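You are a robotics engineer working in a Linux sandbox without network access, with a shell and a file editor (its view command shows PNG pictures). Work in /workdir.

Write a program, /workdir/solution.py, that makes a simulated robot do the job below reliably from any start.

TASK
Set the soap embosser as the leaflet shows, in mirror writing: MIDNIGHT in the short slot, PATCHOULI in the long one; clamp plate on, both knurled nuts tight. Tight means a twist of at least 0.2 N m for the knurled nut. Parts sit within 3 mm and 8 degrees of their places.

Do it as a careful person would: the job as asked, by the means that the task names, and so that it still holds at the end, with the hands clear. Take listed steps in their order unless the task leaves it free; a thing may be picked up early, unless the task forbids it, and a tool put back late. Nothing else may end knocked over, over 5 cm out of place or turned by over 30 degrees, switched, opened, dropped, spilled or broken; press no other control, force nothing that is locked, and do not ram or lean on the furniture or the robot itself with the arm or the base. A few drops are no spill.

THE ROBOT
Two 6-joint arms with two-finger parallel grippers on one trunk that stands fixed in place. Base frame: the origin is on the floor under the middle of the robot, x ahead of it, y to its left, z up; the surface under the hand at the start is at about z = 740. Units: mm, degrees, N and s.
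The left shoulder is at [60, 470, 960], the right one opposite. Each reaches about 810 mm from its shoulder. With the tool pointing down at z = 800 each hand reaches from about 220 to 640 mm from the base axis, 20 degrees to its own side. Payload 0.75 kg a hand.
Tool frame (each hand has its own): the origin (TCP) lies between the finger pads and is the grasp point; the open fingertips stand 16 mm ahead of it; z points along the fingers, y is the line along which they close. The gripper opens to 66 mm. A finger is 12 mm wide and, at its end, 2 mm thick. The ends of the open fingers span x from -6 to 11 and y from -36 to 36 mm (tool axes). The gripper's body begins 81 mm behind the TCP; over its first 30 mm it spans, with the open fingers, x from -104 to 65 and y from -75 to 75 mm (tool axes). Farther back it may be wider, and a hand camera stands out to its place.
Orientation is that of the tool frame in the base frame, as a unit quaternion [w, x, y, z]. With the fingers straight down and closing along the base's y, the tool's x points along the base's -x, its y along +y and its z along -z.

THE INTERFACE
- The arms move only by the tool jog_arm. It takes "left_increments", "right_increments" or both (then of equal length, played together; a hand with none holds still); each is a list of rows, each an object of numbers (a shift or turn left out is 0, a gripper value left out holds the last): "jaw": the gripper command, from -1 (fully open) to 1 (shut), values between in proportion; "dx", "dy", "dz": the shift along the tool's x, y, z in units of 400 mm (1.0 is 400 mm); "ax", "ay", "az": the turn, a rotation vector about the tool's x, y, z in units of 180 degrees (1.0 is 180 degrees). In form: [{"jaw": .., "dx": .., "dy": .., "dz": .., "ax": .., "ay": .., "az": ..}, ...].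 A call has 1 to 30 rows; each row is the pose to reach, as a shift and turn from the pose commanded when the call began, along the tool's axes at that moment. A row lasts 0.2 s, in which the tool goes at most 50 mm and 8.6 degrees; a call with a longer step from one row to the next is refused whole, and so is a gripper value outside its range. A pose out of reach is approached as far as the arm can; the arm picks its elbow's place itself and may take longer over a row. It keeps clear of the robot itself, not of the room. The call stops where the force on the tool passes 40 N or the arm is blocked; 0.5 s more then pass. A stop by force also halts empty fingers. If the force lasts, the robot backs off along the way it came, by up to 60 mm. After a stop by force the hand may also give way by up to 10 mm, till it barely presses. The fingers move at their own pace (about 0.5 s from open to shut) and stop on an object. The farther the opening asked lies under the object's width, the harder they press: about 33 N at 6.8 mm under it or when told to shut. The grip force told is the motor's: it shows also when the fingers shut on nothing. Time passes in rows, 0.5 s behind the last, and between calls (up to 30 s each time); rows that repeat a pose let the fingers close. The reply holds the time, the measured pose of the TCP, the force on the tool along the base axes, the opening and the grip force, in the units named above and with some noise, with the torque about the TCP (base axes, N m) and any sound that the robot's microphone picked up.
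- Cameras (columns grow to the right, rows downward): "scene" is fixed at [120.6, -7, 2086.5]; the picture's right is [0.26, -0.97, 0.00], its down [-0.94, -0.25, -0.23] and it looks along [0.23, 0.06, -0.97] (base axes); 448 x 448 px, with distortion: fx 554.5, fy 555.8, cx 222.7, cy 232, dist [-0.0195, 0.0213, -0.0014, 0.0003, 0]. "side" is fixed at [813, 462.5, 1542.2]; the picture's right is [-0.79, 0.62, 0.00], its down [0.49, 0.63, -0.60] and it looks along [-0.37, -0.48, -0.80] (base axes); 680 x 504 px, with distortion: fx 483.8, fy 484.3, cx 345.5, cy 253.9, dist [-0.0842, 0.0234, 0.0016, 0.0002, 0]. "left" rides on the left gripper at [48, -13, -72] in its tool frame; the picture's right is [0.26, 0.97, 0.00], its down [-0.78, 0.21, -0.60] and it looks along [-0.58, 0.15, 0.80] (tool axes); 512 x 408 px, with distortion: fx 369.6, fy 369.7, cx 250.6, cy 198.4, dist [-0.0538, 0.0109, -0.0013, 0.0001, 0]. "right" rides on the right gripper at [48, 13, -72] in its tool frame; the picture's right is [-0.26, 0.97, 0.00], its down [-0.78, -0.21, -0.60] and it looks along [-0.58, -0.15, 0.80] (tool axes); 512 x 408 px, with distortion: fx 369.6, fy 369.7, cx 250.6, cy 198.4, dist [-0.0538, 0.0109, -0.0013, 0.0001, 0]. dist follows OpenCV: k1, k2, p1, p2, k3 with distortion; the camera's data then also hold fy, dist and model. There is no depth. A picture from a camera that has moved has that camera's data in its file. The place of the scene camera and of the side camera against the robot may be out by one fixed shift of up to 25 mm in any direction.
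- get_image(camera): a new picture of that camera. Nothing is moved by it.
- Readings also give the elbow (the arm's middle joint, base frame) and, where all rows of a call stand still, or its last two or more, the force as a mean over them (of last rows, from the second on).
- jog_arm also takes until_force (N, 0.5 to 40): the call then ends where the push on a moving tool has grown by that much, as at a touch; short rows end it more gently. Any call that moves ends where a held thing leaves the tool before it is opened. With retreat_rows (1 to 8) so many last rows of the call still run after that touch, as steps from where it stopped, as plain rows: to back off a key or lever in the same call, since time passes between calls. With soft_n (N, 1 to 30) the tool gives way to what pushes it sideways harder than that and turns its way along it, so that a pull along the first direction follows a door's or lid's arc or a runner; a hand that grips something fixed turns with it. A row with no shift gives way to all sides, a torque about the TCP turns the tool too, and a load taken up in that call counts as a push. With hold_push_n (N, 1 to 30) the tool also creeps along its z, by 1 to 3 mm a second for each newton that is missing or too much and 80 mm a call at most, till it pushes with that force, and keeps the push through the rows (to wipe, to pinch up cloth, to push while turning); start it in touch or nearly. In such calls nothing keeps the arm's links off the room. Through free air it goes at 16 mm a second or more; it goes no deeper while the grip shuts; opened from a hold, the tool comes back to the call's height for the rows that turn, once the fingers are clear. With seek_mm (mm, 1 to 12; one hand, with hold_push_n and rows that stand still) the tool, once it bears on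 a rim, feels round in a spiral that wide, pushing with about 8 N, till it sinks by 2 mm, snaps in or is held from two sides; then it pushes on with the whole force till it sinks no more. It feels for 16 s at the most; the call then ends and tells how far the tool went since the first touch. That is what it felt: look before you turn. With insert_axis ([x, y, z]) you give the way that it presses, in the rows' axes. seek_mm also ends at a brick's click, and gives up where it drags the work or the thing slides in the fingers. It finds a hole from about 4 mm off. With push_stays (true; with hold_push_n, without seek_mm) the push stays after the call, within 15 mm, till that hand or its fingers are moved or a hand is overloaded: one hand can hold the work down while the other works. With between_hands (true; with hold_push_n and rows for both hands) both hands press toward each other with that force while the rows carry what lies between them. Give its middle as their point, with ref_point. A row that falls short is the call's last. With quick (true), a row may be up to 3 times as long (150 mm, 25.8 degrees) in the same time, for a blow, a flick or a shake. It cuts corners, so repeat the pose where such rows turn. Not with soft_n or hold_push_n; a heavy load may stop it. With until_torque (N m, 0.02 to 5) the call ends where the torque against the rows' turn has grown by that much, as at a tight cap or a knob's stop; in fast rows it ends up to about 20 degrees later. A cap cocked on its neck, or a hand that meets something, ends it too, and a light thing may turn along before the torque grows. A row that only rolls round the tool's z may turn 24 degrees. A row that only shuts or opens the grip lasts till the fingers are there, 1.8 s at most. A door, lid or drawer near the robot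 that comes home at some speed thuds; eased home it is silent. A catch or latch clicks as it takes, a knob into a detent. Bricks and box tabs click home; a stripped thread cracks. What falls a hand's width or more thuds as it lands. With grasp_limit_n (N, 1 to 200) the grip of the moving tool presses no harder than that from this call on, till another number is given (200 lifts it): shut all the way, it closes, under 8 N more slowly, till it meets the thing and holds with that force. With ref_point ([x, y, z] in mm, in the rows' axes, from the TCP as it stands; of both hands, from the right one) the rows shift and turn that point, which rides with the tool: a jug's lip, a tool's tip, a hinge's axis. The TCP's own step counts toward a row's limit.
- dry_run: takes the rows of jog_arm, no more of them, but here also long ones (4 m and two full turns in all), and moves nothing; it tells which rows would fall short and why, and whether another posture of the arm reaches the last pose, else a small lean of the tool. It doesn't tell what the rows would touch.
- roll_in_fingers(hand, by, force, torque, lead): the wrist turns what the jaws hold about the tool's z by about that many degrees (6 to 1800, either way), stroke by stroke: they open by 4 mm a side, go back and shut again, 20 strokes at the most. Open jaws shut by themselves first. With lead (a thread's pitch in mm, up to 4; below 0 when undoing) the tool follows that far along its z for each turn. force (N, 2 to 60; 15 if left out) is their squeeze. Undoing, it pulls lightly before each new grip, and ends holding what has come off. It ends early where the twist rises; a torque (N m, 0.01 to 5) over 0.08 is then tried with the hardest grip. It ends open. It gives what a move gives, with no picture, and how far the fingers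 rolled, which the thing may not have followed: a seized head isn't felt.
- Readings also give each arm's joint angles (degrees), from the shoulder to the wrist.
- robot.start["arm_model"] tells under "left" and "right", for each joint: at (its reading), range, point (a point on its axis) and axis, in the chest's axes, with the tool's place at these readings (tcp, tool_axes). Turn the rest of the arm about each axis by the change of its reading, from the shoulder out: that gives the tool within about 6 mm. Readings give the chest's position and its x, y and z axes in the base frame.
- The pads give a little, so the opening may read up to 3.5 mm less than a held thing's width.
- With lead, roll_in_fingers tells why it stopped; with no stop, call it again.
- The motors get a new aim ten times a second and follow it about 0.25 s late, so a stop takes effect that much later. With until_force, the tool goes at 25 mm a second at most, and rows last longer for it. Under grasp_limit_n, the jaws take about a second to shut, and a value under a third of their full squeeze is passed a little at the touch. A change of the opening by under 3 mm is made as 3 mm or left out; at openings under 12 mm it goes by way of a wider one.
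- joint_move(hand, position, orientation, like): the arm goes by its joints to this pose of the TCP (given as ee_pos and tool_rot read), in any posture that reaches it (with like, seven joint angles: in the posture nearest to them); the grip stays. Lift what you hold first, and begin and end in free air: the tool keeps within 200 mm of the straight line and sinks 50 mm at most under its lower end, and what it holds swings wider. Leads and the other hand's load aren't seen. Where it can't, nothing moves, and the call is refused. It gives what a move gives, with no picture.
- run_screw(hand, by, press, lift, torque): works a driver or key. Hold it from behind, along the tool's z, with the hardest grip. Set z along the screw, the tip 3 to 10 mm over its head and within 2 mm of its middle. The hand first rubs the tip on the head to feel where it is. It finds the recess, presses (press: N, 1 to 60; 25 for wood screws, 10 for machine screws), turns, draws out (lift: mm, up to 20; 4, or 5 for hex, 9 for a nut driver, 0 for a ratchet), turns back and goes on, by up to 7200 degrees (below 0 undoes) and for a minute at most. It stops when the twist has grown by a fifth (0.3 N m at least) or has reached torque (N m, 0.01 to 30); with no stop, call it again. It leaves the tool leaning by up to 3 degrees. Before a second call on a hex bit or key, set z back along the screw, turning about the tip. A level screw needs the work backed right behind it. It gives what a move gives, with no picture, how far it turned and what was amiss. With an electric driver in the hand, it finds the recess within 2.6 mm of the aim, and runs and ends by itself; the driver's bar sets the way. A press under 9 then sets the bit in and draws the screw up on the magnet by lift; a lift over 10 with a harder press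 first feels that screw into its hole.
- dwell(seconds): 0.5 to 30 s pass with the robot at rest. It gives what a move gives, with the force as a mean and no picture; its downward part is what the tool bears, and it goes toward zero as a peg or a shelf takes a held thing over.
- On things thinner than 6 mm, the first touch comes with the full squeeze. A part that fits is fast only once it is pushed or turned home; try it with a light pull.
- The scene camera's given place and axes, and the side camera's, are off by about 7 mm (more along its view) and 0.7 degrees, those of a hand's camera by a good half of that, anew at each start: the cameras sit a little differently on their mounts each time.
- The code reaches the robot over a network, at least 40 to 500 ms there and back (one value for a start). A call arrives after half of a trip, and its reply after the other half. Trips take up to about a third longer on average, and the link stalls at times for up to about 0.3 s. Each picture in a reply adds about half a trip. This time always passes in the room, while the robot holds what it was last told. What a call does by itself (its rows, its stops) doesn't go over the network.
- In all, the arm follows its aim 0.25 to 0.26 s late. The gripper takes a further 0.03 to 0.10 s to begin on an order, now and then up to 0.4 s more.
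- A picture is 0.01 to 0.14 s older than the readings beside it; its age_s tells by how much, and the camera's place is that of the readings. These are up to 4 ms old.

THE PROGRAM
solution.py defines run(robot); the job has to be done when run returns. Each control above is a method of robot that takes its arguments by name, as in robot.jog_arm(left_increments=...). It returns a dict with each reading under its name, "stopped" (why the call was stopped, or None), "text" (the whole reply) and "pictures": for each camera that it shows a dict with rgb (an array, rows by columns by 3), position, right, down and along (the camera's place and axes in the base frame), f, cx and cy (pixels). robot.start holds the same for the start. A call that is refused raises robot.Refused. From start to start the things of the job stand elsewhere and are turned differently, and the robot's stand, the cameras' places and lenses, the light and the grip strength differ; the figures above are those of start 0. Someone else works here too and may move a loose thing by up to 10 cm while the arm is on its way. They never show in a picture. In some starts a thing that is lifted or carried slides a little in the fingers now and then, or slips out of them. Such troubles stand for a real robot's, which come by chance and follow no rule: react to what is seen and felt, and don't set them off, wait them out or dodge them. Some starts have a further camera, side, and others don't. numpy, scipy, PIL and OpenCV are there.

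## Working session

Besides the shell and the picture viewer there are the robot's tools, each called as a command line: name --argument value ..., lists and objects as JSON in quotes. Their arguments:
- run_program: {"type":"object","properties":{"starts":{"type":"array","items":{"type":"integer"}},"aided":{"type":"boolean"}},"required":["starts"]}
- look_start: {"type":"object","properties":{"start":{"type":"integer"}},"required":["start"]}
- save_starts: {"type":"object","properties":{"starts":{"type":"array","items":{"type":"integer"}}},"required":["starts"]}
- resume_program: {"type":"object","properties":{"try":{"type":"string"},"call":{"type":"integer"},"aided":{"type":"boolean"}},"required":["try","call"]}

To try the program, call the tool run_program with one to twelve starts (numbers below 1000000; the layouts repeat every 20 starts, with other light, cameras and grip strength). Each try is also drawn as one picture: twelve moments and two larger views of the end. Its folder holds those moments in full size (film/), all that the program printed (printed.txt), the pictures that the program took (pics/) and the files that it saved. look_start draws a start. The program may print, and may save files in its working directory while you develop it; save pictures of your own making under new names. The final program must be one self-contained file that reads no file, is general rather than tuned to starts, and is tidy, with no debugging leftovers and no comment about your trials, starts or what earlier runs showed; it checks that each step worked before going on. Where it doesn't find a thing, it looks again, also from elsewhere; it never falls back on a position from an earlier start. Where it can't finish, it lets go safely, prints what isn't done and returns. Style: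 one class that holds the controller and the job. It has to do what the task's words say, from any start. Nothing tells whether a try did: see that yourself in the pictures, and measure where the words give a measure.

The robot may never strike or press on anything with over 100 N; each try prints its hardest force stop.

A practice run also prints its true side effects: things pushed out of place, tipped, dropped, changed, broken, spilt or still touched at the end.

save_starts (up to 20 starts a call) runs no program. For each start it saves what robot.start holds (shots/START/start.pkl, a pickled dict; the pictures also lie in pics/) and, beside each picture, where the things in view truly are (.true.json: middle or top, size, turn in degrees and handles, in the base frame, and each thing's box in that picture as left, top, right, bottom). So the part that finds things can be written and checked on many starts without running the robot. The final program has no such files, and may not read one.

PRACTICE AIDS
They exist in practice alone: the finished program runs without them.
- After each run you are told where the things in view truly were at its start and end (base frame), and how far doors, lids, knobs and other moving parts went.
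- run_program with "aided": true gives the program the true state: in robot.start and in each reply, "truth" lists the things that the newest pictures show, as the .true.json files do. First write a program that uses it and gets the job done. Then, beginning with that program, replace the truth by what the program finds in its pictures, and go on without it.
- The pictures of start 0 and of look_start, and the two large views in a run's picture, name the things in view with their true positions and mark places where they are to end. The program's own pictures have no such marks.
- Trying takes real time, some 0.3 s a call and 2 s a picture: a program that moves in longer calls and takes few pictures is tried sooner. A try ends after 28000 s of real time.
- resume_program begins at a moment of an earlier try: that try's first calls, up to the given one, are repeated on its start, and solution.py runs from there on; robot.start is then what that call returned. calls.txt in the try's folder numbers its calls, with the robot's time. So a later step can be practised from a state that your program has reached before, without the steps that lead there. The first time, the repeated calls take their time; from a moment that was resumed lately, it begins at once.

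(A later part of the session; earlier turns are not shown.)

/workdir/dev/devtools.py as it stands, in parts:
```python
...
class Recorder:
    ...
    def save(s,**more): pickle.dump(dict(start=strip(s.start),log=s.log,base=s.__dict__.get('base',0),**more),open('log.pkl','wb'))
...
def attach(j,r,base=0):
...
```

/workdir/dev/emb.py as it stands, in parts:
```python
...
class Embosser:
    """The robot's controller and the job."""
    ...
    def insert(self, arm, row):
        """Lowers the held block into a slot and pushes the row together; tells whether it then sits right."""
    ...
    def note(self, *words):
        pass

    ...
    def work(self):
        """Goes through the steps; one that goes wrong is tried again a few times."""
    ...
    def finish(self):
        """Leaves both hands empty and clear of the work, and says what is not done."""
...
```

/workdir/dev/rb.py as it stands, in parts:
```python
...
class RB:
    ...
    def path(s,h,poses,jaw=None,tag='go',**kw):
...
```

```bash
cd /workdir; grep -n "def \|^class " dev/emb.py | cut -c1-110; cat dev/wrap.py; cat dev/dv.py
```

```text
25:def shift(x=0.0, y=0.0, z=0.0):
29:def turn_y(degrees):
34:def turn_z(degrees):
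39:def twist(vector):
46:def untwist(pose):
50:def place(pose, points):
54:def heading(vector):
58:def pointing(yaw, tilt):
63:def grid(xs, ys, zs=(0,)):
67:def unit(vector):
71:def angle(a, b):
75:def apart(a, b):
79:def level(pose, height):
84:def swivelled(pose, degrees):
90:def without(things, *some):
101:def forward(side, q):
106:def inverse(side, pose):
119:def jacobian(side, q):
125:def leeway(q):
132:def rectangle(half_x, half_y, z, x=0.0):
137:def circle(radius, z, y=0.0, corners=12):
142:def outline(*rings):
146:def make_shape(edges, bodies, spacing, **more):
167:def board_shape():
172:def frame_shape():
180:def plate_shape():
189:def block_shape():
205:def nut_shape():
216:def stud_shape():
224:def battens_shape():
232:def distance(points, thing):
238:def resting(shape, attitude, x, y, floor):
253:def fingertips_shape(side):
261:def finger_sections(heights, across):
267:def box_surface(low, high):
276:def hand_points(opening):
281:def width_along(shape, closing):
285:def grip_on(shape, pose, closing, tilt):
302:def backed_off(tool, way):
309:def make_view(picture, white=None):
327:def project(view, points):
340:def sample(image, pixels):
346:def hidden(points, eye, thing_pose, shape):
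361:def edge_pixels(view, points, tangents):
370:def find_edges(view, pixels, normals, radius):
386:def visible(view, points, things):
394:def match_edges(view, shape, pose, radius, seen):
405:def fit(shape, guess, views, doubt, radii, others=(), axes=np.eye(4)):
432:def edge_field(view):
445:def search_edges(shape, poses, offsets, views, others, keep):
473:def colour_of(view, shape):
479:def search_face(views, shape, guess, span, turns):
503:def arc(first, last, half_width=3.8, half_height=4.7, x=0.0, y=0.0):
527:def letter_template(letter, slant):
537:def read_letter(pose, views):
554:def tint(thing, views):
568:def shows_sole(pose, views):
576:def judge(thing, views):
588:def upright(thing):
592:def reading(thing):
600:def blank_out(view, points, margin):
609:class Embosser:
626:    def __init__(self, robot):
635:    def make_arm(self, name):
647:    def reported(self, name):
653:    def opening(self, arm):
656:    def joints(self, arm):
663:    def base(self, arm):
666:    def tool(self, arm, q=None):
670:    def mount(self, arm):
673:    def solve(self, arm, pose):
678:    def call(self, control, **arguments):
683:    def resync(self, arm):
696:    def play(self, arm, commands, opening=None, **options):
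714:    def lag(self, arm, q, ways):
721:    def learn_lag(self, arm, ways):
731:    def drive(self, arm, waypoints, pace=44.0, free=True, **options):
749:    def slide(self, arm, *poses, pace=8.0, **options):
759:    def settle(self, arm, pose, tolerance, point=np.eye(4), tries=5):
775:    def rows_between(arm, start, goal, pace, turn):
787:    def fitted(self):
791:    def obstacles(self):
795:    def crowding(self, points, things, room=3.0):
810:    def route(self, arm, goal, height):
816:    def raised(self, arm, q, height):
822:    def travel(self, arm, pose, **options):
839:    def park(self, arm):
844:    def look(self, arm):
856:    def find_fingers(self, arm):
869:    def high_viewpoint(self, arm, target, swing, tilt):
882:    def find_layout(self):
893:    def register(self, view):
906:    def adjust(self, views):
912:        def errors(x):
929:    def align(self, view):
946:    def calibrate(self):
981:    def scan(self, arm, earlier):
991:        def sees(view):
1015:    def map_clutter(self, views):
1034:    def floor(self, points):
1044:    def views_of(self, point, views, most=5):
1062:    def find_at(self, shape, point, views, others, reach=12):
1074:    def spots(self, views):
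1100:    def viewpoint(self, target, wish, arms, span=165):
1118:    def use(self, arm):
1124:    def close_views(self, target, wishes, span=165):
1135:    def inspect(self, thing, views):
1144:    def survey(self, views):
1175:    def explain(thing, views):
1179:    def has_room(self, thing):
1183:    def refind(self, thing, view, reach=6, pose=None):
1192:    def move_frame(self, pose):
1199:    def relocate(self, thing, views, heights, freedom):
1208:    def look_again(self):
1237:    def effort(self, arm, thing, pose, grip, things=None):
1252:    def grasps(self, thing, pose, patience, wanted, skews=(0,), things=None):
1270:    def free_spots(self, thing, away, least_room=21):
1284:    def plan(self, thing, wanted, stop_counts=(0, 1, 2), away=0):
1295:        def best_grasp(pose, stops):
1311:        def best_stop(arm, grip, stops):
1334:    def set_jaws(self, arm, opening, **options):
1337:    def confirm(self, thing, view):
1348:    def misjudged(self, block, view):
1358:    def approach(self, thing, grasp):
1367:    def pick(self, thing, grasp):
1386:    def check_grip(self, arm):
1406:    def release(self, arm):
1415:    def put_down(self, arm, pose):
1427:    def free_hand(self, arm):
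1445:    def set_aside(self, thing):
1451:    def clear(self, base):
1457:    def haul(self, thing):
1492:    def bring_within_reach(self, thing):
1498:        def least_cost(skews, things=None):
1512:    def in_slot(self, row, y, height=0.0):
1516:    def along_slot(self, thing):
1519:    def slot_places(self, arm, row, grip):
1528:    def setting_cost(self, row, thing, flips):
1539:        def wanted(arm, grip):
1546:    def sight_frame(self, view):
1559:    def sits_right(self, row, index, views):
1579:    def stays_set(self, row, index, views):
1585:    def insert(self, arm, row):
1594:        def tool(y, height, aside=0.0):
1597:        def where():
1600:        def move(y, height, aside, **options):
1636:    def next_block(self, letter):
1648:    def set_letter(self, row):
1683:    def on_frame(self, height=0.0):
1687:    def lower_plate(self, arm):
1689:        def tool(height, aside=(0, 0)):
1692:        def where():
1713:    def find_stud(self, side, view, others):
1725:    def stud_stands_out(self, side):
1732:    def lay_plate(self):
1735:        def wanted(arm, grip):
1770:    def on_stud(self, arm, height):
1774:    def turning_way(self, arm):
1797:    def fetch_nut(self, arm, way):
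1799:        def wanted(hand, grip):
1816:    def sight_stud(self, arm, view):
1824:    def nut_has_sunk(self, arm):
1833:    def lower_nut(self, arm, way):
1837:        def grip():
1840:        def tool(height):
1861:    def start_nut(self, arm):
1879:    def around_nut(self, arm, yaw):
1882:    def sight_nut(self, arm):
1893:    def stays_on(self, arm, views):
1907:    def reach_nut(self, arm, yaw):
1917:    def grip_nut(self, arm, yaw, opening=0):
1925:    def swing(self, arm, yaw, drift=(0, 0, 0), pace=19.5, **options):
1936:    def twist_felt(self, arm):
1942:    def way_back(nut):
1947:    def stroke(self, arm):
1956:    def tighten(self, arm):
1974:    def screw_down(self, arm, helper):
1995:    def draw_home(self):
2021:    def note(self, *words):
2024:    def check(self, *words):
2027:    def start(self):
2038:    def next_step(self):
2056:    def recover(self):
2068:    def work(self):
2086:    def finish(self):
2107:def run(robot):
import sys; sys.path.insert(0,'/workdir/dev')
import emb, devtools, traceback
from emb import *
def run(robot):
    r=devtools.Recorder(robot); j=Embosser(r); devtools.attach(j,r)
    try: j.work(); j.finish()
    except Exception: traceback.print_exc(file=sys.stdout,limit=-2)
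    r.save()
import sys; sys.path.insert(0,'/workdir/dev')
import emb,time,pickle; from emb import *; from devtools import *; from common import truth; from mont import mont
def job(run,n=28):
    "the job after its calibration, rebuilt from a recorded try"
    r=Replay(run); j=Embosser(r); c=pickle.load(open(r.dir+'/cal.pkl','rb'))
    for k,a in j.arms.items(): a.calibration=c['cal'][k]
    j.board,j.frame,j.plate=[Record(shape=s,pose=p) for s,p in zip((BOARD,FRAME,PLATE),c['poses'])]
    r.get_image(camera='scene'); j.views=[]
    for i in [i for i,l in enumerate(r.log) if l['name']=='get_image'][1:n+1]:
        j.call('jog_arm'); j.views.append(j.look(j.arms[r.log[i]['kw']['camera']]))
    j.s=int(r.dir.split('start')[1].split('_')[0])%20
    return j
def true_things(j):
    T=truth(j.s); pl=[t for t in T if 'plate' in t['name']][0]
    F=j.plate.pose@invert(shift(pl['centre'][0],pl['centre'][1],764))
    return [Record(name=t['name'].split()[1].upper(),p=place(F,t['centre']),yaw=t['yaw']+heading(F[:,0]),tilt=t['tilt']) for t in T if t is not pl]
def draw(v,things=(),z=1,box=None,mask=True,hide=True):
    im=v.image[...,::-1].copy()
    if mask: im[v.free<.5]=im[v.free<.5]*.8+[50,0,0]
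    x0,y0,x1,y1=box or (0,0,im.shape[1],im.shape[0])
    im=cv2.warpAffine(im,np.array([[z,0,(-x0+.5)*z-.5],[0,z,(-y0+.5)*z-.5]],float),(int((x1-x0)*z),int((y1-y0)*z)),flags=cv2.INTER_CUBIC).clip(0,255).astype(np.uint8)
    for t in things:
        P=place(t.pose,t.shape.points); P=P[visible(v,P,[t] if hide else [])]
        if len(P):
            for p in (project(v,P)-[x0,y0]+.5)*z-.5: cv2.circle(im,tuple(int(round(a*8)) for a in p),6 if z<3 else 10,(0,0,255),-1,cv2.LINE_AA,3)
    return im
def crop(v,X,things=(),r=22,size=220,**kw):
    c=project(v,np.array(X,float)); h=r*370/np.linalg.norm(v.camera[:3,3]-X)
    return draw(v,things,size/2/h,(c[0]-h,c[1]-h,c[0]+h,c[1]+h),**kw)[:size-1,:size-1]
def scat(x,y,c=None,title='',size=(210,260),yl=None):
    x=np.asarray(x,float); y=np.asarray(y,float); W,H=size; im=np.full((H,W,3),255,np.uint8)
    x0,x1=x.min()-1e-6,x.max()+1e-6; y0,y1=yl or (y.min()-1e-6,y.max()+1e-6)
    c=np.zeros(len(x)) if c is None else np.asarray(c,float); col=cv2.applyColorMap(np.uint8(255*(c-c.min())/(np.ptp(c)+1e-9))[:,None],cv2.COLORMAP_JET)[:,0]
    Y=lambda b:int(H-16-(b-y0)/(y1-y0)*(H-34))
    cv2.line(im,(0,Y(0)),(W,Y(0)),(200,200,200))
    for a,b,k in zip(x,y,col): cv2.circle(im,(int(6+(a-x0)/(x1-x0)*(W-12)),Y(b)),1,k.tolist(),-1)
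    cv2.putText(im,'%s y %.1f..%.1f'%(title,y0,y1),(3,12),0,.4,(0,0,0)); cv2.putText(im,'x %.1f..%.1f'%(x0,x1),(3,H-3),0,.4,(0,0,0)); im[:,-1]=0; im[-1]=0
    return im
def viewat(run,call,ck=None):
    "the view that a recorded try took at a call"
    r=Replay(run); base=r.data.get('base',0); cks=sorted(int(f.split('_')[-1][:-4]) for f in glob.glob(r.dir+'/ck_*.pkl'))
    j=undump(r.dir+'/ck_%d.pkl'%(ck or max([c for c in cks if c<call] or cks[:1])))
    for l in r.log[:call-base]: j.readings.update(l['reply'])
    j.robot=Record(get_image=lambda camera:r.reply(call-base-1))
    return j,j.look(j.arms[r.log[call-base-1]['kw']['camera']])
def bright(im): return (255*(im/max(np.percentile(im,99),1)).clip(0,1)**.6).astype(np.uint8)
def pics(run,calls,cols=3,scale=.8,box=None):
    r=Replay(run); b=r.data.get('base',0); idx=[i for i in r.num if i+1+b in calls] if not isinstance(calls,int) else list(r.num)[calls:]
    ims=[bright(np.ascontiguousarray(list(r.reply(i)['pictures'].values())[0]['rgb'][::-1,::-1,::-1])) for i in idx]
    if box: ims=[im[box[1]:box[3],box[0]:box[2]] for im in ims]
    mont(ims,'/workdir/v/a.png',cols,[i+1+b for i in idx],scale)
def calls(run,lo,hi):
    d=pickle.load(open(rundir(run)+'/log.pkl','rb')); b=d.get('base',0)
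    for i,l in enumerate(d['log']):
        if lo<=i+1+b<=hi and l['name']!='get_image':
            r=l['reply']; n='left' if 'left_increments' in l['kw'] or l['kw'].get('hand')=='left' else 'right'
            print(i+1+b,'/'.join(l['why'][-3:]),r['t'],n[0],r[n+'_ee_pos'],r[n+'_opening'],r[n+'_grasp_force'],r[n+'_contact_force'],r['stopped'] or '',*[x for x in r['text'].split('\n') if not x.startswith(('left','right','chest','t:'))])
def viewsof(run,ck,lo=0,hi=None):
    "the job at a checkpoint and the scan views taken before it"
    r=Replay(run); j=undump(r.dir+'/ck_%d.pkl'%ck); V=[]; keep=dict(j.readings); held={n:a.held for n,a in j.arms.items()}
    for a in j.arms.values(): a.held=None
    for i,l in enumerate(r.log[:hi or ck]):
        j.readings.update(l['reply'])
        if i>=lo and l['name']=='get_image' and l['kw']['camera']!='scene':
            j.robot=Record(get_image=lambda camera:r.reply(i)); v=j.look(j.arms[l['kw']['camera']]); v.call=i+1; v.why=l['why']; V.append(v)
    j.readings=keep; j.s=int(r.dir.split('start')[1].split('_')[0])%20
    return j,V
def cks(run): return sorted(int(f.split('_')[-1][:-4]) for f in glob.glob(rundir(run)+'/ck_*.pkl'))
def audit(j):
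    T=true_things(j); out=[]; used=[]
    for t in T:
        c=[x for x in j.loose if np.hypot(*(x.pose[:2,3]-t.p[:2]))<11 and x.shape is BLOCK]; used+=c
        if not c: out.append('-%s%s(%d,%d)'%(t.name,'' if t.tilt<10 else '~',*t.p[:2]))
        elif upright(c[0])!=(t.tilt<10) or (t.tilt<10 and reading(c[0])!=t.name): out.append('!%s%s>%s%s'%(t.name,'' if t.tilt<10 else '~',reading(c[0]),'' if upright(c[0]) else '~'))
    extra=[('nut' if x.shape is NUT else reading(x) or ('?' if upright(x) else '~'))+('%.2f'%x.merit)[1:] for x in without(j.loose,*used)]
    return ' '.join(out+['| +']+extra)
```

View /workdir/runs/031_start318/film.png

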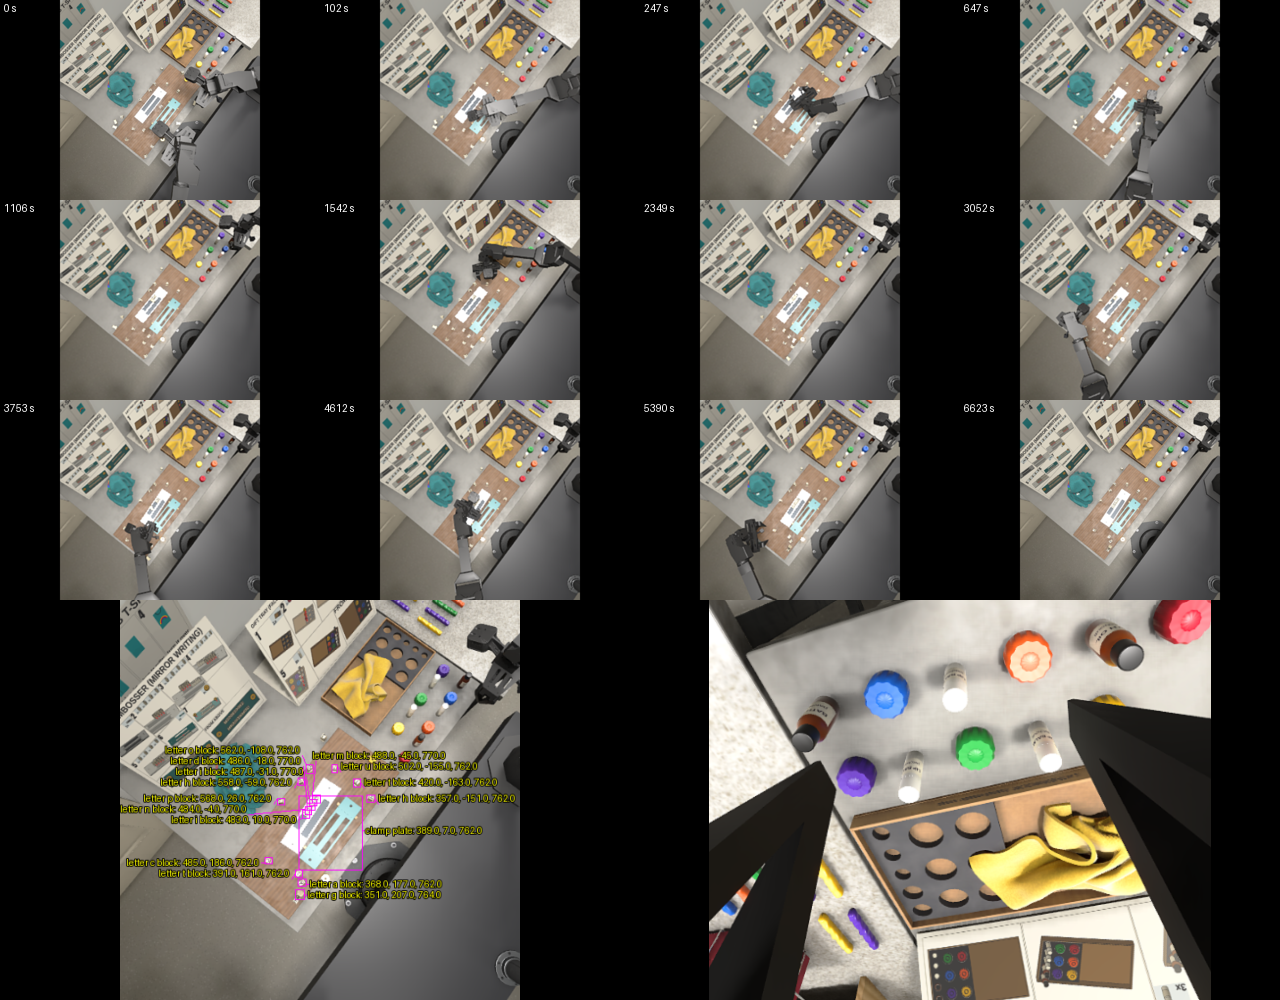

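```bash
cd /workdir; sed -n 490,608p dev/emb.py; sed -n 840,1232p dev/emb.py
```

```text
    pixels = [project(view, points) for view in views]
    colour = sum(sample(colour_of(view, shape), seen) for view, seen in zip(views, pixels))
    colour /= np.maximum(1, sum(sample(view.free, seen) for view, seen in zip(views, pixels)))
    window = grid(*[np.arange(-n, n + 1) for n in half + extra]).reshape(2 * (half[0] + extra) + 1, -1, 3)
    results = []
    for yaw in turns:
        turned = sample(colour, place(turn_z(yaw), window)[..., 1::-1] + size)
        _, score, _, (j, i) = cv2.minMaxLoc(cv2.matchTemplate(turned, template, cv2.TM_CCORR))
        pose = guess @ turn_z(yaw) @ shift((i - extra) * cell, (j - extra) * cell)
        results.append(Record(shape=shape, pose=pose, score=score / template.size))
    return max(results, key=lambda found: found.score)


def arc(first, last, half_width=3.8, half_height=4.7, x=0.0, y=0.0):
    angles = np.radians(np.linspace(first, last, 17))
    return list(zip(x + half_width * np.cos(angles), y + half_height * np.sin(angles)))


STROKES = {
    "A": [[(-4, -4.7), (0, 4.7), (4, -4.7)], [(-2.6, -1.7), (2.6, -1.7)]],
    "C": [arc(45, 315)],
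    "D": [[(-3.1, 4.7), (-3.1, -4.7), *arc(-90, 90, 4.5, x=-1), (-3.1, 4.7)]],
    "E": [[(3.3, 4.7), (-3.3, 4.7), (-3.3, -4.7), (3.3, -4.7)], [(-3.3, 0), (2.2, 0)]],
    "G": [[*arc(50, 354), (0.5, -0.5)]],
    "H": [[(-3.5, 4.7), (-3.5, -4.7)], [(3.5, 4.7), (3.5, -4.7)], [(-3.5, 0), (3.5, 0)]],
    "I": [[(0, 4.7), (0, -4.7)], [(-2, 4.7), (2, 4.7)], [(-2, -4.7), (2, -4.7)]],
    "L": [[(-3.1, 4.7), (-3.1, -4.7), (3.3, -4.7)]],
    "M": [[(-3.9, -4.7), (-3.9, 4.7), (0, -1.9), (3.9, 4.7), (3.9, -4.7)]],
    "N": [[(-3.5, -4.7), (-3.5, 4.7), (3.5, -4.7), (3.5, 4.7)]],
    "O": [arc(0, 360)],
    "P": [[(-3.1, -4.7), (-3.1, 4.7), *arc(90, -90, 4, 2.75, -0.7, 1.95), (-3.1, -0.8)]],
    "T": [[(-3.9, 4.7), (3.9, 4.7)], [(0, 4.7), (0, -4.7)]],
    "U": [[(-3.5, 4.7), *arc(180, 360, 3.5, 3.4, y=-1.3), (3.5, 4.7)]],
}
LETTERS, RELIEF = "".join(STROKES), 1.5


def letter_template(letter, slant):
    """A mirrored letter in relief as it covers its block's top, seen at a slant; 4 pixels to the mm."""
    canvas = np.zeros((201, 201), np.uint8)
    for height in np.linspace(0, RELIEF, 4):
        lines = [np.round(16 * (np.array(line) * [-1, 1] - slant * height) + 100).astype(np.int32)
                 for line in STROKES[letter]]
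        cv2.polylines(canvas, lines, False, 255, 28)
    return cv2.GaussianBlur(canvas.T.astype(np.float32), (0, 0), 7)[::4, ::4]


def read_letter(pose, views):
    """How well each letter matches a block's top, as the block stands and half turned; None if unseen."""
    steps = np.arange(-7, 7.1, 0.25)
    points = place(pose, grid(steps, steps, [BLOCK_HEIGHT / 2])).reshape(len(steps), -1, 3)
    scores, weights = [], []
    for view in views:
        ray = place(invert(pose), view.camera[:3, 3]) - [0, 0, BLOCK_HEIGHT / 2]
        facing, pixels = ray[2] / np.linalg.norm(ray), project(view, points)
        if facing > 0.45 and sample(view.free, pixels[8:-8, 8:-8]).min() > 0.5:
            dark = -sample(view.image, pixels).mean(2)
            scores.append([[cv2.matchTemplate(np.ascontiguousarray(dark[::way, ::way]),
                                              letter_template(letter, way * ray[:2] / ray[2]),
                                              cv2.TM_CCOEFF_NORMED).max() for way in (1, -1)] for letter in LETTERS])
            weights.append(facing ** 3 / np.linalg.norm(ray))
    return np.average(scores, 0, weights) if scores else None


def tint(thing, views):
    """The share of a block's or nut's picture that has its colour, ivory or brass, or that glares."""
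    heights = (-9, -4, 1, 6) if thing.shape is BLOCK else (-2, 2)
    inside, right, count = place(thing.pose, grid((-5, 0, 5), (-5, 0, 5), heights)), 0, 5
    for view in views:
        pixels = project(view, inside)
        red, yellow, free = [sample(layer, pixels) for layer in (view.red, view.yellow, view.free)]
        ivory = (red > -0.04) & (red < 0.125) & (yellow > 0.06) & (yellow < 0.4)
        glare = sample(view.image, pixels).min(-1) > 215
        right += (free * (glare | (ivory if thing.shape is BLOCK else yellow > 0.35))).sum()
        count += free.sum()
    return right / count


def shows_sole(pose, views):
    """Whether the face of a block that is taken for its sole is blank indeed."""
    points = place(pose, grid(range(-4, 5), range(-4, 5), [-BLOCK_HEIGHT / 2]))
    patches = [sample(view.image, project(view, points)).mean(1) for view in views
               if sample(view.free, project(view, points)).min() > 0.5]
    return bool(patches) and np.median([patch.std() / (patch.mean() + 1) for patch in patches]) < 0.06


def judge(thing, views):
    """Reads a found thing's letter and rates, from 0 to 1, how sure it is to be what it seems."""
    thing.letters = read_letter(thing.pose, views) if thing.shape is BLOCK else None
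    likeness = tint(thing, views) / 0.6
    if thing.shape is BLOCK and upright(thing):
        likeness = 0.7 * min(1, likeness) if thing.letters is None else (thing.letters.max() - 0.25) / 0.6
    elif thing.shape is BLOCK and thing.pose[2, 2] < -0.94:
        likeness *= shows_sole(thing.pose, views)
    thing.merit = thing.score * min(1, likeness) * min(1, thing.count / 60)
    return thing


def upright(thing):
    return thing.pose[2, 2] > 0.94


def reading(thing):
    """The letter that a block has clearly been read as, if any."""
    if thing.letters is None:
        return None
    second, best = np.sort(thing.letters.max(1))[-2:]
    return LETTERS[thing.letters.max(1).argmax()] if best > max(0.72, second + 0.015) else None


def blank_out(view, points, margin):
    """Marks what the hull of some points covers in a view as not to be looked at."""
    covered = np.zeros(view.free.shape, np.uint8)
    for group in points:
        cv2.fillConvexPoly(covered, cv2.convexHull(project(view, group).round().astype(np.int32)), 1)
    view.free = view.free * (cv2.dilate(covered, np.ones((2 * margin + 1,) * 2, np.uint8)) == 0)
    view.field = None


        self.travel(arm, arm.shoulder @ shift(240, 20 * arm.side, 30) @ pointing(0, 0))

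    # Looking.

    def look(self, arm):
        view = make_view(self.call("get_image", camera=arm.name)["pictures"][arm.name], arm.white)
        view.arm, view.matches = arm, []
        view.joints = inverse(arm.side, invert(arm.shoulder) @ view.camera @ invert(arm.told_mount))
        view.camera = self.mount(arm)
        sections = finger_sections(FINGER[:, 0], 2) + [0, self.opening(arm) / 2 + 0.6 * bool(arm.held), 0]
        blank_out(view, [np.linspace(a, b, 3).reshape(-1, 3) * [1, sign, 1]
                         for a, b in zip(sections, sections[1:]) for sign in (-1, 1)], 2)
        view.free[:4] = view.free[-4:] = view.free[:, :4] = view.free[:, -4:] = 0
        view.camera = self.tool(arm, view.joints) @ self.mount(arm)
        return view

    def find_fingers(self, arm):
        """Learns how a hand's camera sits on its mount from where it sees the fingertips; tells whether it could."""
        view = make_view(self.call("get_image", camera=arm.name)["pictures"][arm.name], arm.white)
        view.camera, shape, steps = arm.told_mount, fingertips_shape(arm.side), np.arange(-14, 14.1, 0.4)
        poses = [shift(*TIP + depth * view.camera[:3, 2]) for depth in np.arange(-24, 24.1, 1)]
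        guesses = search_edges(shape, poses, grid(steps, steps) @ view.camera[:3, :3].T, [view], [], 3)
        found = max((fit(shape, guess, [view], [2, 2, 2, 0.4, 0.4, 0.4], (5, 3, 2, 2)) for guess in guesses),
                    key=lambda found: found.score)
        self.note("fingers", arm.name, found.score, untwist(invert(shift(*TIP)) @ found.pose))
        if found.score > 0.7:
            arm.mount = shift(*TIP) @ invert(found.pose) @ arm.told_mount
        return found.score > 0.7

    def high_viewpoint(self, arm, target, swing, tilt):
        """A pose well above everything that sees the target, as near to the wished angles as reach allows."""
        outward, options = heading(target - arm.shoulder[:3, 3]), []
        for yaw in range(-120, 121, 15):
            for lean in range(-35, 26, 5):
                pose = pointing(outward + yaw, lean)
                camera = pose @ self.mount(arm)
                span = max(250, (target[2] + camera[2, 3] - 910) / camera[2, 2])
                pose[:3, 3] = target - camera[:3, 3] - span * camera[:3, 2]
                if leeway(self.solve(arm, pose)) > 0 and 230 < pose[0, 3] < self.board.pose[0, 3] + 110:
                    options.append((abs(yaw - swing * arm.side) + 3 * abs(lean - tilt), pose))
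        return min(options, key=lambda option: option[0])[1] if options else None

    def find_layout(self):
        """Rough poses of board, frame and plate from the camera overhead."""
        view = make_view(self.call("get_image", camera="scene")["pictures"]["scene"])
        layouts = []
        for landmark in (PLATE, BOARD):
            guess = search_face([view], landmark, shift(450, 0, BOARD_Z), 320, range(-90, 90, 2)).pose
            board = search_face([view], BOARD, guess, 100, range(-20, 21, 2))
            layouts.append([board] + [search_face([view], shape, board.pose @ shift(z=height), 110, range(-30, 31, 2))
                                      for shape, height in ((FRAME, FRAME_HEIGHT), (PLATE, 16))])
        self.board, self.frame, self.plate = max(layouts, key=lambda things: sum(thing.score for thing in things))

    def register(self, view):
        """Finds frame and plate in a view whose camera is not well known yet."""
        for thing in (self.frame, self.plate):
            found = fit(thing.shape, thing.pose, [view], [3, 3, 3, 1, 1, 1], (5, 3, 2, 2))
            if found.score < 0.7:
                rough = search_face([view], thing.shape, thing.pose, 50, range(-10, 11, 2)).pose
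                found = fit(thing.shape, rough, [view], [6, 6, 10, 3, 3, 2], (10, 8, 6, 4, 3, 2, 2))
            found = max((fit(thing.shape, found.pose @ shift(y=along), [view], [3, 3, 6, 2, 2, 1], (5, 4, 3, 2))
                         for along in range(-18, 19, 3)), key=lambda found: found.score)
            if found.score > 0.6 and found.count > 70:
                seen = visible(view, place(found.pose, thing.shape.points), [found])
                view.matches.append((thing, match_edges(view, thing.shape, found.pose, 2, seen)))

    def adjust(self, views):
        """Fits both arms' calibration and the poses of board, frame and plate to the matched edges."""
        arms, things = list(self.arms.values()), [self.board, self.frame, self.plate]
        guesses = [thing.pose for thing in things]
        doubt = np.r_[np.tile(self.CALIBRATION_DOUBT, 2), 30, 30, 3, np.tile([4, 4, 2], 3)]

        def errors(x):
            for arm, values in zip(arms, x[:34].reshape(2, -1)):
                arm.calibration = values
            together, *own = [shift(dx, dy) @ turn_z(yaw) for dx, dy, yaw in x[34:].reshape(4, 3)]
            for thing, guess, move in zip(things, guesses, own):
                thing.pose = guesses[0] @ together @ invert(guesses[0]) @ guess @ move
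            parts = [x / doubt]
            for view in views:
                view.camera = self.tool(view.arm, view.joints) @ self.mount(view.arm)
                for thing, match in view.matches:
                    miss = ((project(view, place(thing.pose, match.points)) - match.pixels) * match.normals).sum(1)
                    parts.append(0.5 * miss / (1 + miss * miss) ** 0.25)
            return np.concatenate(parts)

        start = np.r_[arms[0].calibration, arms[1].calibration, np.zeros(12)]
        errors(least_squares(errors, start, x_scale=doubt, ftol=1e-3, max_nfev=15).x)

    def align(self, view):
        """Corrects a view's camera by the edges of board, frame and plate; tells whether they agree with it."""
        things, points, tangents = [self.board, self.frame, self.plate], [], []
        wrist = view.camera @ invert(self.mount(view.arm)) @ shift(z=-HAND_LENGTH)
        for thing in things:
            seen = visible(view, place(thing.pose, thing.shape.points), things + self.fitted())
            local = invert(wrist) @ thing.pose
            points.append(place(local, thing.shape.points[seen]))
            tangents.append(thing.shape.tangents[seen] @ local[:3, :3].T)
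        scene = Record(points=np.vstack(points), tangents=np.vstack(tangents), solids=[])
        if len(scene.points) < 15:
            return True
        found = max((fit(scene, wrist, [view], [1, 1, 1, 0.3, 0.3, 0.3], radii)
                     for radii in ((12, 9, 6, 4, 3, 2), (6, 4, 3, 2), (3, 2))), key=lambda found: found.score)
        view.camera = wrist @ invert(found.pose) @ view.camera
        return found.score > 0.5

    def calibrate(self):
        """Looks the board over with both hands and learns from that how the arms truly stand."""
        views = []
        middle = (self.frame.pose[:3, 3] + self.plate.pose[:3, 3]) / 2
        for arm in self.arms.values():
            self.use(arm)
            angles = ((0, -15), (60, -20), (105, -5), (30, 10), (-45, -25), (-75, 0))
            poses = [self.high_viewpoint(arm, middle, swing, tilt) for swing, tilt in angles]
            poses = [pose for pose in poses if pose is not None]
            for pose in poses:
                self.travel(arm, pose)
                if self.find_fingers(arm):
                    break
            for pose in poses:
                self.travel(arm, pose)
                views.append(self.look(arm))
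                self.register(views[-1])
                self.adjust(views)
            if not any(view.matches for view in views if view.arm is arm):
                raise RuntimeError("the frame and the plate were not seen")
            views += self.scan(arm, views)
            self.park(arm)
        things = [self.board, self.frame, self.plate]
        self.board.pose = fit(BOARD, self.board.pose, views, [8, 8, 0.01, 0.01, 0.01, 2], (20, 14, 10, 6),
                              things[1:]).pose
        for _ in range(2):
            for view in views:
                self.align(view)
                masks = [visible(view, place(thing.pose, thing.shape.points), things) for thing in things]
                view.matches = [(thing, match_edges(view, thing.shape, thing.pose, 2, seen))
                                for thing, seen in zip(things, masks) if seen.any()]
            self.adjust(views)
        self.battens = Record(shape=BATTENS, pose=self.plate.pose)
        return [view for view in views if self.align(view)]

    def scan(self, arm, earlier):
        """Takes views of the hand's half of the work until every place has been seen a few times."""
        cells = place(self.board.pose, grid(range(-170, 171, 34), arm.side * np.arange(-20, 301, 32), [10]))
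        targets = place(self.board.pose, grid((-130, -45, 45, 130), arm.side * np.array([30, 110, 190, 260])))
        for point in self.lost:
            if arm.side * (point[1] - self.board.pose[1, 3]) > 0:
                cells = np.vstack([cells, point + grid(range(-105, 106, 35), range(-105, 106, 35))])
                targets = np.vstack([targets, point + grid((-60, 0, 60), (-60, 0, 60))])
        sample_view = self.look(arm)

        def sees(view):
            return visible(view, cells, []) & (np.linalg.norm(cells - view.camera[:3, 3], axis=1) < 350)

        options = []
        for i, target in enumerate(targets):
            for swing in (-60 + (i + self.scans) % 3 * 20, 40 + (i + self.scans) % 4 * 20):
                pose = self.high_viewpoint(arm, target, swing, -25)
                if pose is not None:
                    sample_view.camera = pose @ self.mount(arm)
                    options.append((pose, sees(sample_view)))
        counts, poses = np.sum([np.zeros(len(cells))] + [sees(view) for view in earlier], 0), []
        while options and len(poses) < 12 + 3 * len(self.lost) and (counts < 3).mean() > 0.02:
            options.sort(key=lambda option: (option[1] * 0.3 ** counts).sum())
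            pose, seen = options.pop()
            poses.append(pose)
            counts += seen
        views = []
        while poses:
            here = self.joints(arm)
            poses.sort(key=lambda pose: -abs(self.solve(arm, pose) - here).max())
            self.travel(arm, poses.pop())
            views.append(self.look(arm))
        return views

    def map_clutter(self, views):
        """Heights to keep above: a bank around the work, and coloured things as far as the views allow them."""
        steps = np.arange(300) * self.MAP_CELL - self.MAP_MARGIN
        cells = grid(steps, steps, [TABLE_Z])
        local = place(invert(self.board.pose), cells)
        outside = (abs(local[:, :2]) - BOARD.face[2, :2]).max(1)
        heights = (np.clip(2 * (outside - 55), 0, 80) + np.clip(3 * (outside - 140), 0, 150)) * (local[:, 0] > -150)
        around, levels = (outside > 10) & (outside < 170) & (local[:, 0] > -150), np.arange(6, 160, 8)
        voxels = cells[around, None] + grid([0], [0], levels)
        coloured, clear = np.zeros(voxels.shape[:2]), np.zeros(voxels.shape[:2])
        for view in views:
            mask = cv2.morphologyEx(np.uint8((view.red < -0.1) | (view.red > 0.35)), cv2.MORPH_CLOSE, np.ones((25, 25)))
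            pixels = project(view, voxels)
            coloured += sample(view.free * mask, pixels) > 0.5
            clear += sample(view.free * (1 - mask), pixels) > 0.5
        solid = np.cumprod((coloured > 0) & (clear < 0.15 * coloured + 0.5) | (coloured + clear == 0), axis=1)
        heights[around] = np.maximum(heights[around], (solid * levels).max(1) * (coloured[:, 0] > 0))
        self.clutter = heights.reshape(len(steps), -1).astype(np.float32)

    def floor(self, points):
        """The height of the table, board, frame or plate at these points."""
        heights = np.full(np.shape(points)[:-1], TABLE_Z)
        for thing in (self.board, self.frame, self.plate):
            over = (abs(place(invert(thing.pose), points)[..., :2]) < thing.shape.face[2, :2]).all(-1)
            heights = np.where(over, np.maximum(heights, thing.pose[2, 3]), heights)
        x, y, _ = np.moveaxis(place(invert(self.frame.pose), points), -1, 0)
        sunk = (abs(abs(x) - SLOT_X) < 5) & (abs(y) < SLOT_HALF[1] - 5) & (not self.plate_on)
        return heights - SLOT_DEPTH * sunk

    def views_of(self, point, views, most=5):
        """The views that show most around a point, from directions as different as can be."""
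        around = point + grid((-9, 9), (-9, 9), (-6, 12))
        rated = []
        for view in views:
            ray = view.camera[:3, 3] - point
            share = visible(view, around, [self.frame, self.plate]).mean()
            if share > 0.55 and np.linalg.norm(ray) < 450:
                rated.append([share ** 2 / np.linalg.norm(ray) ** 2, ray / np.linalg.norm(ray), view])
        chosen = []
        while rated and len(chosen) < most:
            rated.sort(key=lambda entry: entry[0])
            _, ray, view = rated.pop()
            chosen.append(view)
            for entry in rated:
                entry[0] *= min(1, 0.2 + 2 * np.linalg.norm(entry[1] - ray))
        return chosen

    def find_at(self, shape, point, views, others, reach=12):
        """The best pose of a block or nut that rests somewhere near a point."""
        views = self.views_of(point, views)
        others = [thing for thing in without(others, self.board, self.battens) if distance(point, thing) < 40]
        steps, guesses = np.arange(-reach, reach + 0.1, 1.5), []
        for attitudes, keep in zip(shape.attitudes, (4, 1)):
            poses = [resting(shape, attitude, *point[:2], floor) for attitude in attitudes
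                     for floor in np.unique(self.floor(point + grid((-7, 7), (-7, 7))))]
            guesses += search_edges(shape, poses, grid(steps, steps), views[:4], others, keep)
        fits = [judge(fit(shape, guess, views, [2, 2, 1, 3, 3, 6], (3, 2, 2), others), views) for guess in guesses]
        return max(fits, key=lambda found: found.merit)

    def spots(self, views):
        """Places where something stands out from the board or the table."""
        local = grid(np.arange(-280, 301, 2), np.arange(-430, 411, 2)).reshape(291, -1, 3)
        points = place(self.board.pose, local)
        points[..., 2] = self.floor(points) + 8
        likely = (abs(local[..., :2] - [10, -10]) <= [190, 320]).all(-1)
        for point in self.lost:
            likely |= np.linalg.norm(points - point, axis=-1) < 130
        total, count = np.zeros(points.shape[:2] + (2,)), np.full(points.shape[:2], 0.5)
        for view in views:
            light = np.log(cv2.GaussianBlur(view.image[..., 2], (0, 0), 1.5) + 8)
            bright = cv2.morphologyEx(light, cv2.MORPH_TOPHAT, np.ones((41, 41), np.uint8))
            beige = (view.yellow - 0.85 * view.red).clip(0, 0.15) + 0.3 * bright.clip(0, 0.4)
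            cues = np.dstack([beige * (view.red > -0.06), view.yellow > 0.5]).astype(np.float32)
            pixels = project(view, points)
            seen = sample(view.free, pixels) * (np.linalg.norm(points - view.camera[:3, 3], axis=-1) < 420)
            total += sample(cues, pixels) * seen[..., None]
            count += seen
        beige, brass = np.moveaxis(total / count[..., None], -1, 0)
        found = []
        for shape, cue, size, least in ((NUT, brass, 4, 0.1), (BLOCK, beige, 2.2, 0.01)):
            peaks = cv2.GaussianBlur(cue, (0, 0), size) - cv2.GaussianBlur(cue, (0, 0), 3 * size)
            where = (peaks == ndimage.maximum_filter(peaks, 7)) & (peaks > least) & likely
            found += [(shape, point) for point in points[where]]
        return found

    def viewpoint(self, target, wish, arms, span=165):
        """An arm and a clear pose from which its camera sees a target, as nearly from a wished side as can be."""
        options = []
        for arm in arms:
            here = self.joints(arm)
            for yaw, tilt, _ in grid(range(0, 360, 15), range(-40, 31, 10)):
                pose = pointing(yaw, tilt)
                camera = pose @ self.mount(arm)
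                pose[:3, 3] = target - camera[:3, 3] - span * camera[:3, 2]
                q = self.solve(arm, pose)
                if leeway(q) > 3:
                    effort = abs(q - here).max() / 15 if arm is self.busy else 15
                    options.append([angle(-camera[:3, 2], wish) + effort, arm, pose])
        for _, arm, pose in sorted(options, key=lambda option: option[0]):
            if self.crowding(place(pose, hand_points(FULL_OPENING)), self.obstacles(), 12) < 2:
                return arm, pose
        return None, None

    def use(self, arm):
        """Makes room for an arm by parking the other."""
        if self.busy and self.busy is not arm:
            self.park(self.busy)
        self.busy = arm

    def close_views(self, target, wishes, span=165):
        views = []
        for wish in wishes:
            arm, pose = self.viewpoint(target, wish, self.arms.values(), span)
            if arm:
                self.use(arm)
                self.travel(arm, pose, opening=FULL_OPENING)
                views.append(self.look(arm))
                self.align(views[-1])
        return views

    def inspect(self, thing, views):
        """Finds a doubtful thing anew with the help of closer views."""
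        point = thing.pose[:3, 3]
        wishes = [(0.3, 0.3, 1), (-0.3, -0.3, 1)]
        if thing.shape is BLOCK and not upright(thing):
            wishes[0] = thing.pose[:3, 2] + [0, 0, 0.8]
        return self.find_at(thing.shape, point, views + self.close_views(point, wishes),
                            without(self.obstacles(), thing))

    def survey(self, views):
        """Finds all loose blocks and nuts: those known before, the others, then those that touch others."""
        before, self.loose = self.loose, []
        for thing in before:
            seeing = self.views_of(thing.pose[:3, 3], views)
            found = judge(fit(thing.shape, thing.pose, seeing, [2, 2, 1, 3, 3, 6], (4, 3, 2),
                              [self.frame, self.plate] + self.fitted() + without(before, thing)), seeing)
            if found.merit > 0.55 and self.has_room(found):
                self.loose.append(found)
        for thing in self.fitted() + self.loose:
            self.explain(thing, views)
        for second_round in (False, True):
            finds = []
            for shape, point in self.spots(views):
                seeing = self.views_of(point, views)
                near = any(distance(point, thing) < 25 for thing in self.loose)
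                probes = [Record(shape=shape, pose=shift(*point + offset)) for offset in grid((-6, 0, 6), (-6, 0, 6))]
                if near == second_round and seeing and max(tint(probe, seeing) for probe in probes) > 0.3:
                    finds.append(self.find_at(shape, point, views, self.obstacles()))
            for found in sorted(finds, key=lambda found: -found.merit):
                if found.merit < 0.27 or not self.has_room(found):
                    continue
                if any(apart(found.pose, thing.pose) < 45 for thing in self.loose):
                    found = self.find_at(found.shape, found.pose[:3, 3], views, self.obstacles(), 6)
                if 0.27 < found.merit < 0.5 or len(self.views_of(found.pose[:3, 3], views)) < 2:
                    found = self.inspect(found, views)
                if found.merit > 0.42 and self.has_room(found):
                    self.loose.append(found)
                    self.explain(found, views)

    @staticmethod
    def explain(thing, views):
        for view in views:
            blank_out(view, [place(thing.pose, body) for body in thing.shape.bodies], 0)

    def has_room(self, thing):
        core = place(thing.pose, thing.shape.core)
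        return all(distance(core, other).min() > 2 for other in without(self.obstacles(), self.board, thing))

    def refind(self, thing, view, reach=6, pose=None):
        """A thing as one near view shows it, about where it is believed to be or about another pose."""
        pose = thing.pose if pose is None else pose
        others = [other for other in without(self.obstacles(), thing, self.board) if apart(other.pose, pose) < 170]
        poses, steps = [swivelled(pose, yaw) for yaw in thing.shape.turns], np.arange(-reach, reach + 0.1, 0.5)
        guesses = search_edges(thing.shape, poses, grid(steps, steps), [view], others, 2)
        return max((judge(fit(thing.shape, guess, [view], [1.5, 1.5, 0.6, 1, 1, 5], (4, 3, 2), others), [view])
                    for guess in guesses), key=lambda found: found.score)

    def move_frame(self, pose):
        """Notes a new pose of the frame and of all that sits on it."""
        move = pose @ invert(self.frame.pose)
        for thing in self.fitted() + [self.plate] * self.plate_on:
            thing.pose = move @ thing.pose
        self.frame.pose = pose

    def relocate(self, thing, views, heights, freedom):
        """Board, frame or plate as the views show it: where it was, or else where its colours lead."""
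        others = without([self.frame, self.plate], thing) + self.fitted()
        guesses = [thing.pose] + [search_face(views, thing.shape, level(thing.pose, height), 130,
                                              range(-44, 45, 2)).pose for height in heights]
        doubt = [6, 6, 2 * freedom, freedom, freedom, 3]
        return max((fit(thing.shape, level(guess, guess[2, 3] if freedom > 1 else heights[0]), views, doubt,
                        (14, 10, 7, 5, 3, 2), others) for guess in guesses), key=lambda found: found.score).pose

    def look_again(self):
        """Looks all over the work once more and finds everything anew."""
        views, self.scans = [], self.scans + 1
        for arm in self.arms.values():
            self.use(arm)
            views += self.scan(arm, views)
        board = self.relocate(self.board, views, [BOARD_Z], 0.01)
        self.battens.pose, self.board.pose = board @ invert(self.board.pose) @ self.battens.pose, board
        if self.plate_on:
            plate = self.relocate(self.plate, views, [BOARD_Z + FRAME_HEIGHT + PLATE_THICKNESS], 0.01)
            self.move_frame(plate @ shift(z=-PLATE_THICKNESS))
        else:
            self.plate.pose = self.relocate(self.plate, views, BOARD_Z + np.array([6, 18, 34]), 5)
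            self.move_frame(self.relocate(self.frame, views, [BOARD_Z + FRAME_HEIGHT], 0.01))
        aligned = [view for view in views if self.align(view)]
        views = aligned if len(aligned) > 0.7 * len(views) else views
        for arm in self.arms.values():
            if arm.nut and not self.stays_on(arm, views):
                arm.nut = None
        for row, blocks in self.rows.items():
            for index in range(0 if self.plate_on else len(blocks)):
                if not self.stays_set(row, index, views):
                    self.loose += blocks[index:]
                    del blocks[index:]
                    break
```

```bash
cd /workdir; sed -n 2019,2110p dev/emb.py; head -5 runs/031_start302/calls.txt
cat > dev/wrap_short.py <<'E'
import sys; sys.path.insert(0,'/workdir/dev')
import emb, devtools, traceback
from emb import *
class Enough(BaseException): pass
def run(robot):
    r=devtools.Recorder(robot); j=Embosser(r); devtools.attach(j,r); note=j.note; n=[0]
    def counting(*w):
        note(*w)
        if w[0]=='TROUBLE':
            n[0]+=1
            if n[0]>=3: raise Enough
    j.note=counting
    try: j.work(); j.finish()
    except Enough: pass
    except Exception: traceback.print_exc(file=sys.stdout,limit=-2)
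    r.save()
E
cp dev/wrap_short.py solution.py
```

```text
    # The job.

    def note(self, *words):
        pass

    def check(self, *words):
        pass

    def start(self):
        for arm in self.arms.values():
            self.park(arm)
        self.find_layout()
        views = self.calibrate()
        self.map_clutter(views)
        self.survey(views)
        if len(self.loose) < PARTS:
            self.look_again()
        self.surveyed, self.home = True, self.frame.pose

    def next_step(self):
        """What is to be done next, in words and as a method with its arguments; None once all is done."""
        left, right = self.arms["left"], self.arms["right"]
        if not self.surveyed:
            return "finding the parts", self.start
        for row, word in WORDS.items():
            if len(self.rows[row]) < len(word):
                return f"letter {len(self.rows[row]) + 1} of {word}", self.set_letter, row
        if not self.plate_on:
            return "the clamp plate", self.lay_plate
        for arm in (right, left):
            if not arm.nut:
                return f"putting on the {arm.name} nut", self.start_nut, arm
        if self.rounds < ROUNDS:
            arm, helper = (left, right) if self.rounds % 2 else (right, left)
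            return f"tightening the {arm.name} nut", self.screw_down, arm, helper
        return None if self.at_home else ("putting the frame back in its place", self.draw_home)

    def recover(self):
        """Frees the hands after a mishap and looks at everything anew."""
        self.mishaps += [self.attempt] * (self.attempt is not None)
        self.attempt = None
        for arm in self.arms.values():
            self.free_hand(arm)
        if self.surveyed:
            self.look_again()
        self.note("found", *[reading(thing) or ("nut" if thing.shape is NUT else "?") for thing in self.loose])
        if len(self.loose) + len(self.fitted()) >= PARTS:
            self.lost = []

    def work(self):
        """Goes through the steps; one that goes wrong is tried again a few times."""
        failures, shaken = Counter(), False
        while self.next_step() and max(failures.values(), default=0) < 8:
            name = self.next_step()[0]
            try:
                if shaken:
                    self.recover()
                name, step, *arguments = self.next_step()
                self.check(name)
                step(*arguments)
                shaken = False
            except Exception as trouble:
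                print(f"Trouble with {name}: {trouble}.")
                self.note("TROUBLE", trouble)
                self.check("trouble")
                failures[name], shaken = failures[name] + 1, True

    def finish(self):
        """Leaves both hands empty and clear of the work, and says what is not done."""
        for arm in self.arms.values():
            for _ in range(3):
                try:
                    self.free_hand(arm)
                    break
                except Exception as trouble:
                    print(f"Trouble with clearing the {arm.name} hand: {trouble}.")
        undone = [f"{word} from its letter {len(self.rows[row]) + 1} on" for row, word in WORDS.items()
                  if len(self.rows[row]) < len(word)]
        undone += ["the clamp plate"] * (not self.plate_on)
        undone += [f"the {arm.name} nut" for arm in self.arms.values() if not arm.nut]
        undone += ["tightening the nuts"] * (self.rounds < ROUNDS)
        if undone:
            print("Not done: " + ", ".join(undone) + ".")
        else:
            twists = [f"the {arm.name} nut with {arm.nut.tightness:.2f} N m" for arm in self.arms.values()]
            print("The embosser is set, " + " and ".join(twists) + ".")


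def run(robot):
    embosser = Embosser(robot)
    embosser.work()
    embosser.finish()
1 0.9 s joint_move
2 4.2 s jog_arm
3 5.2 s joint_move
4 10.1 s jog_arm
5 10.3 s get_image
```

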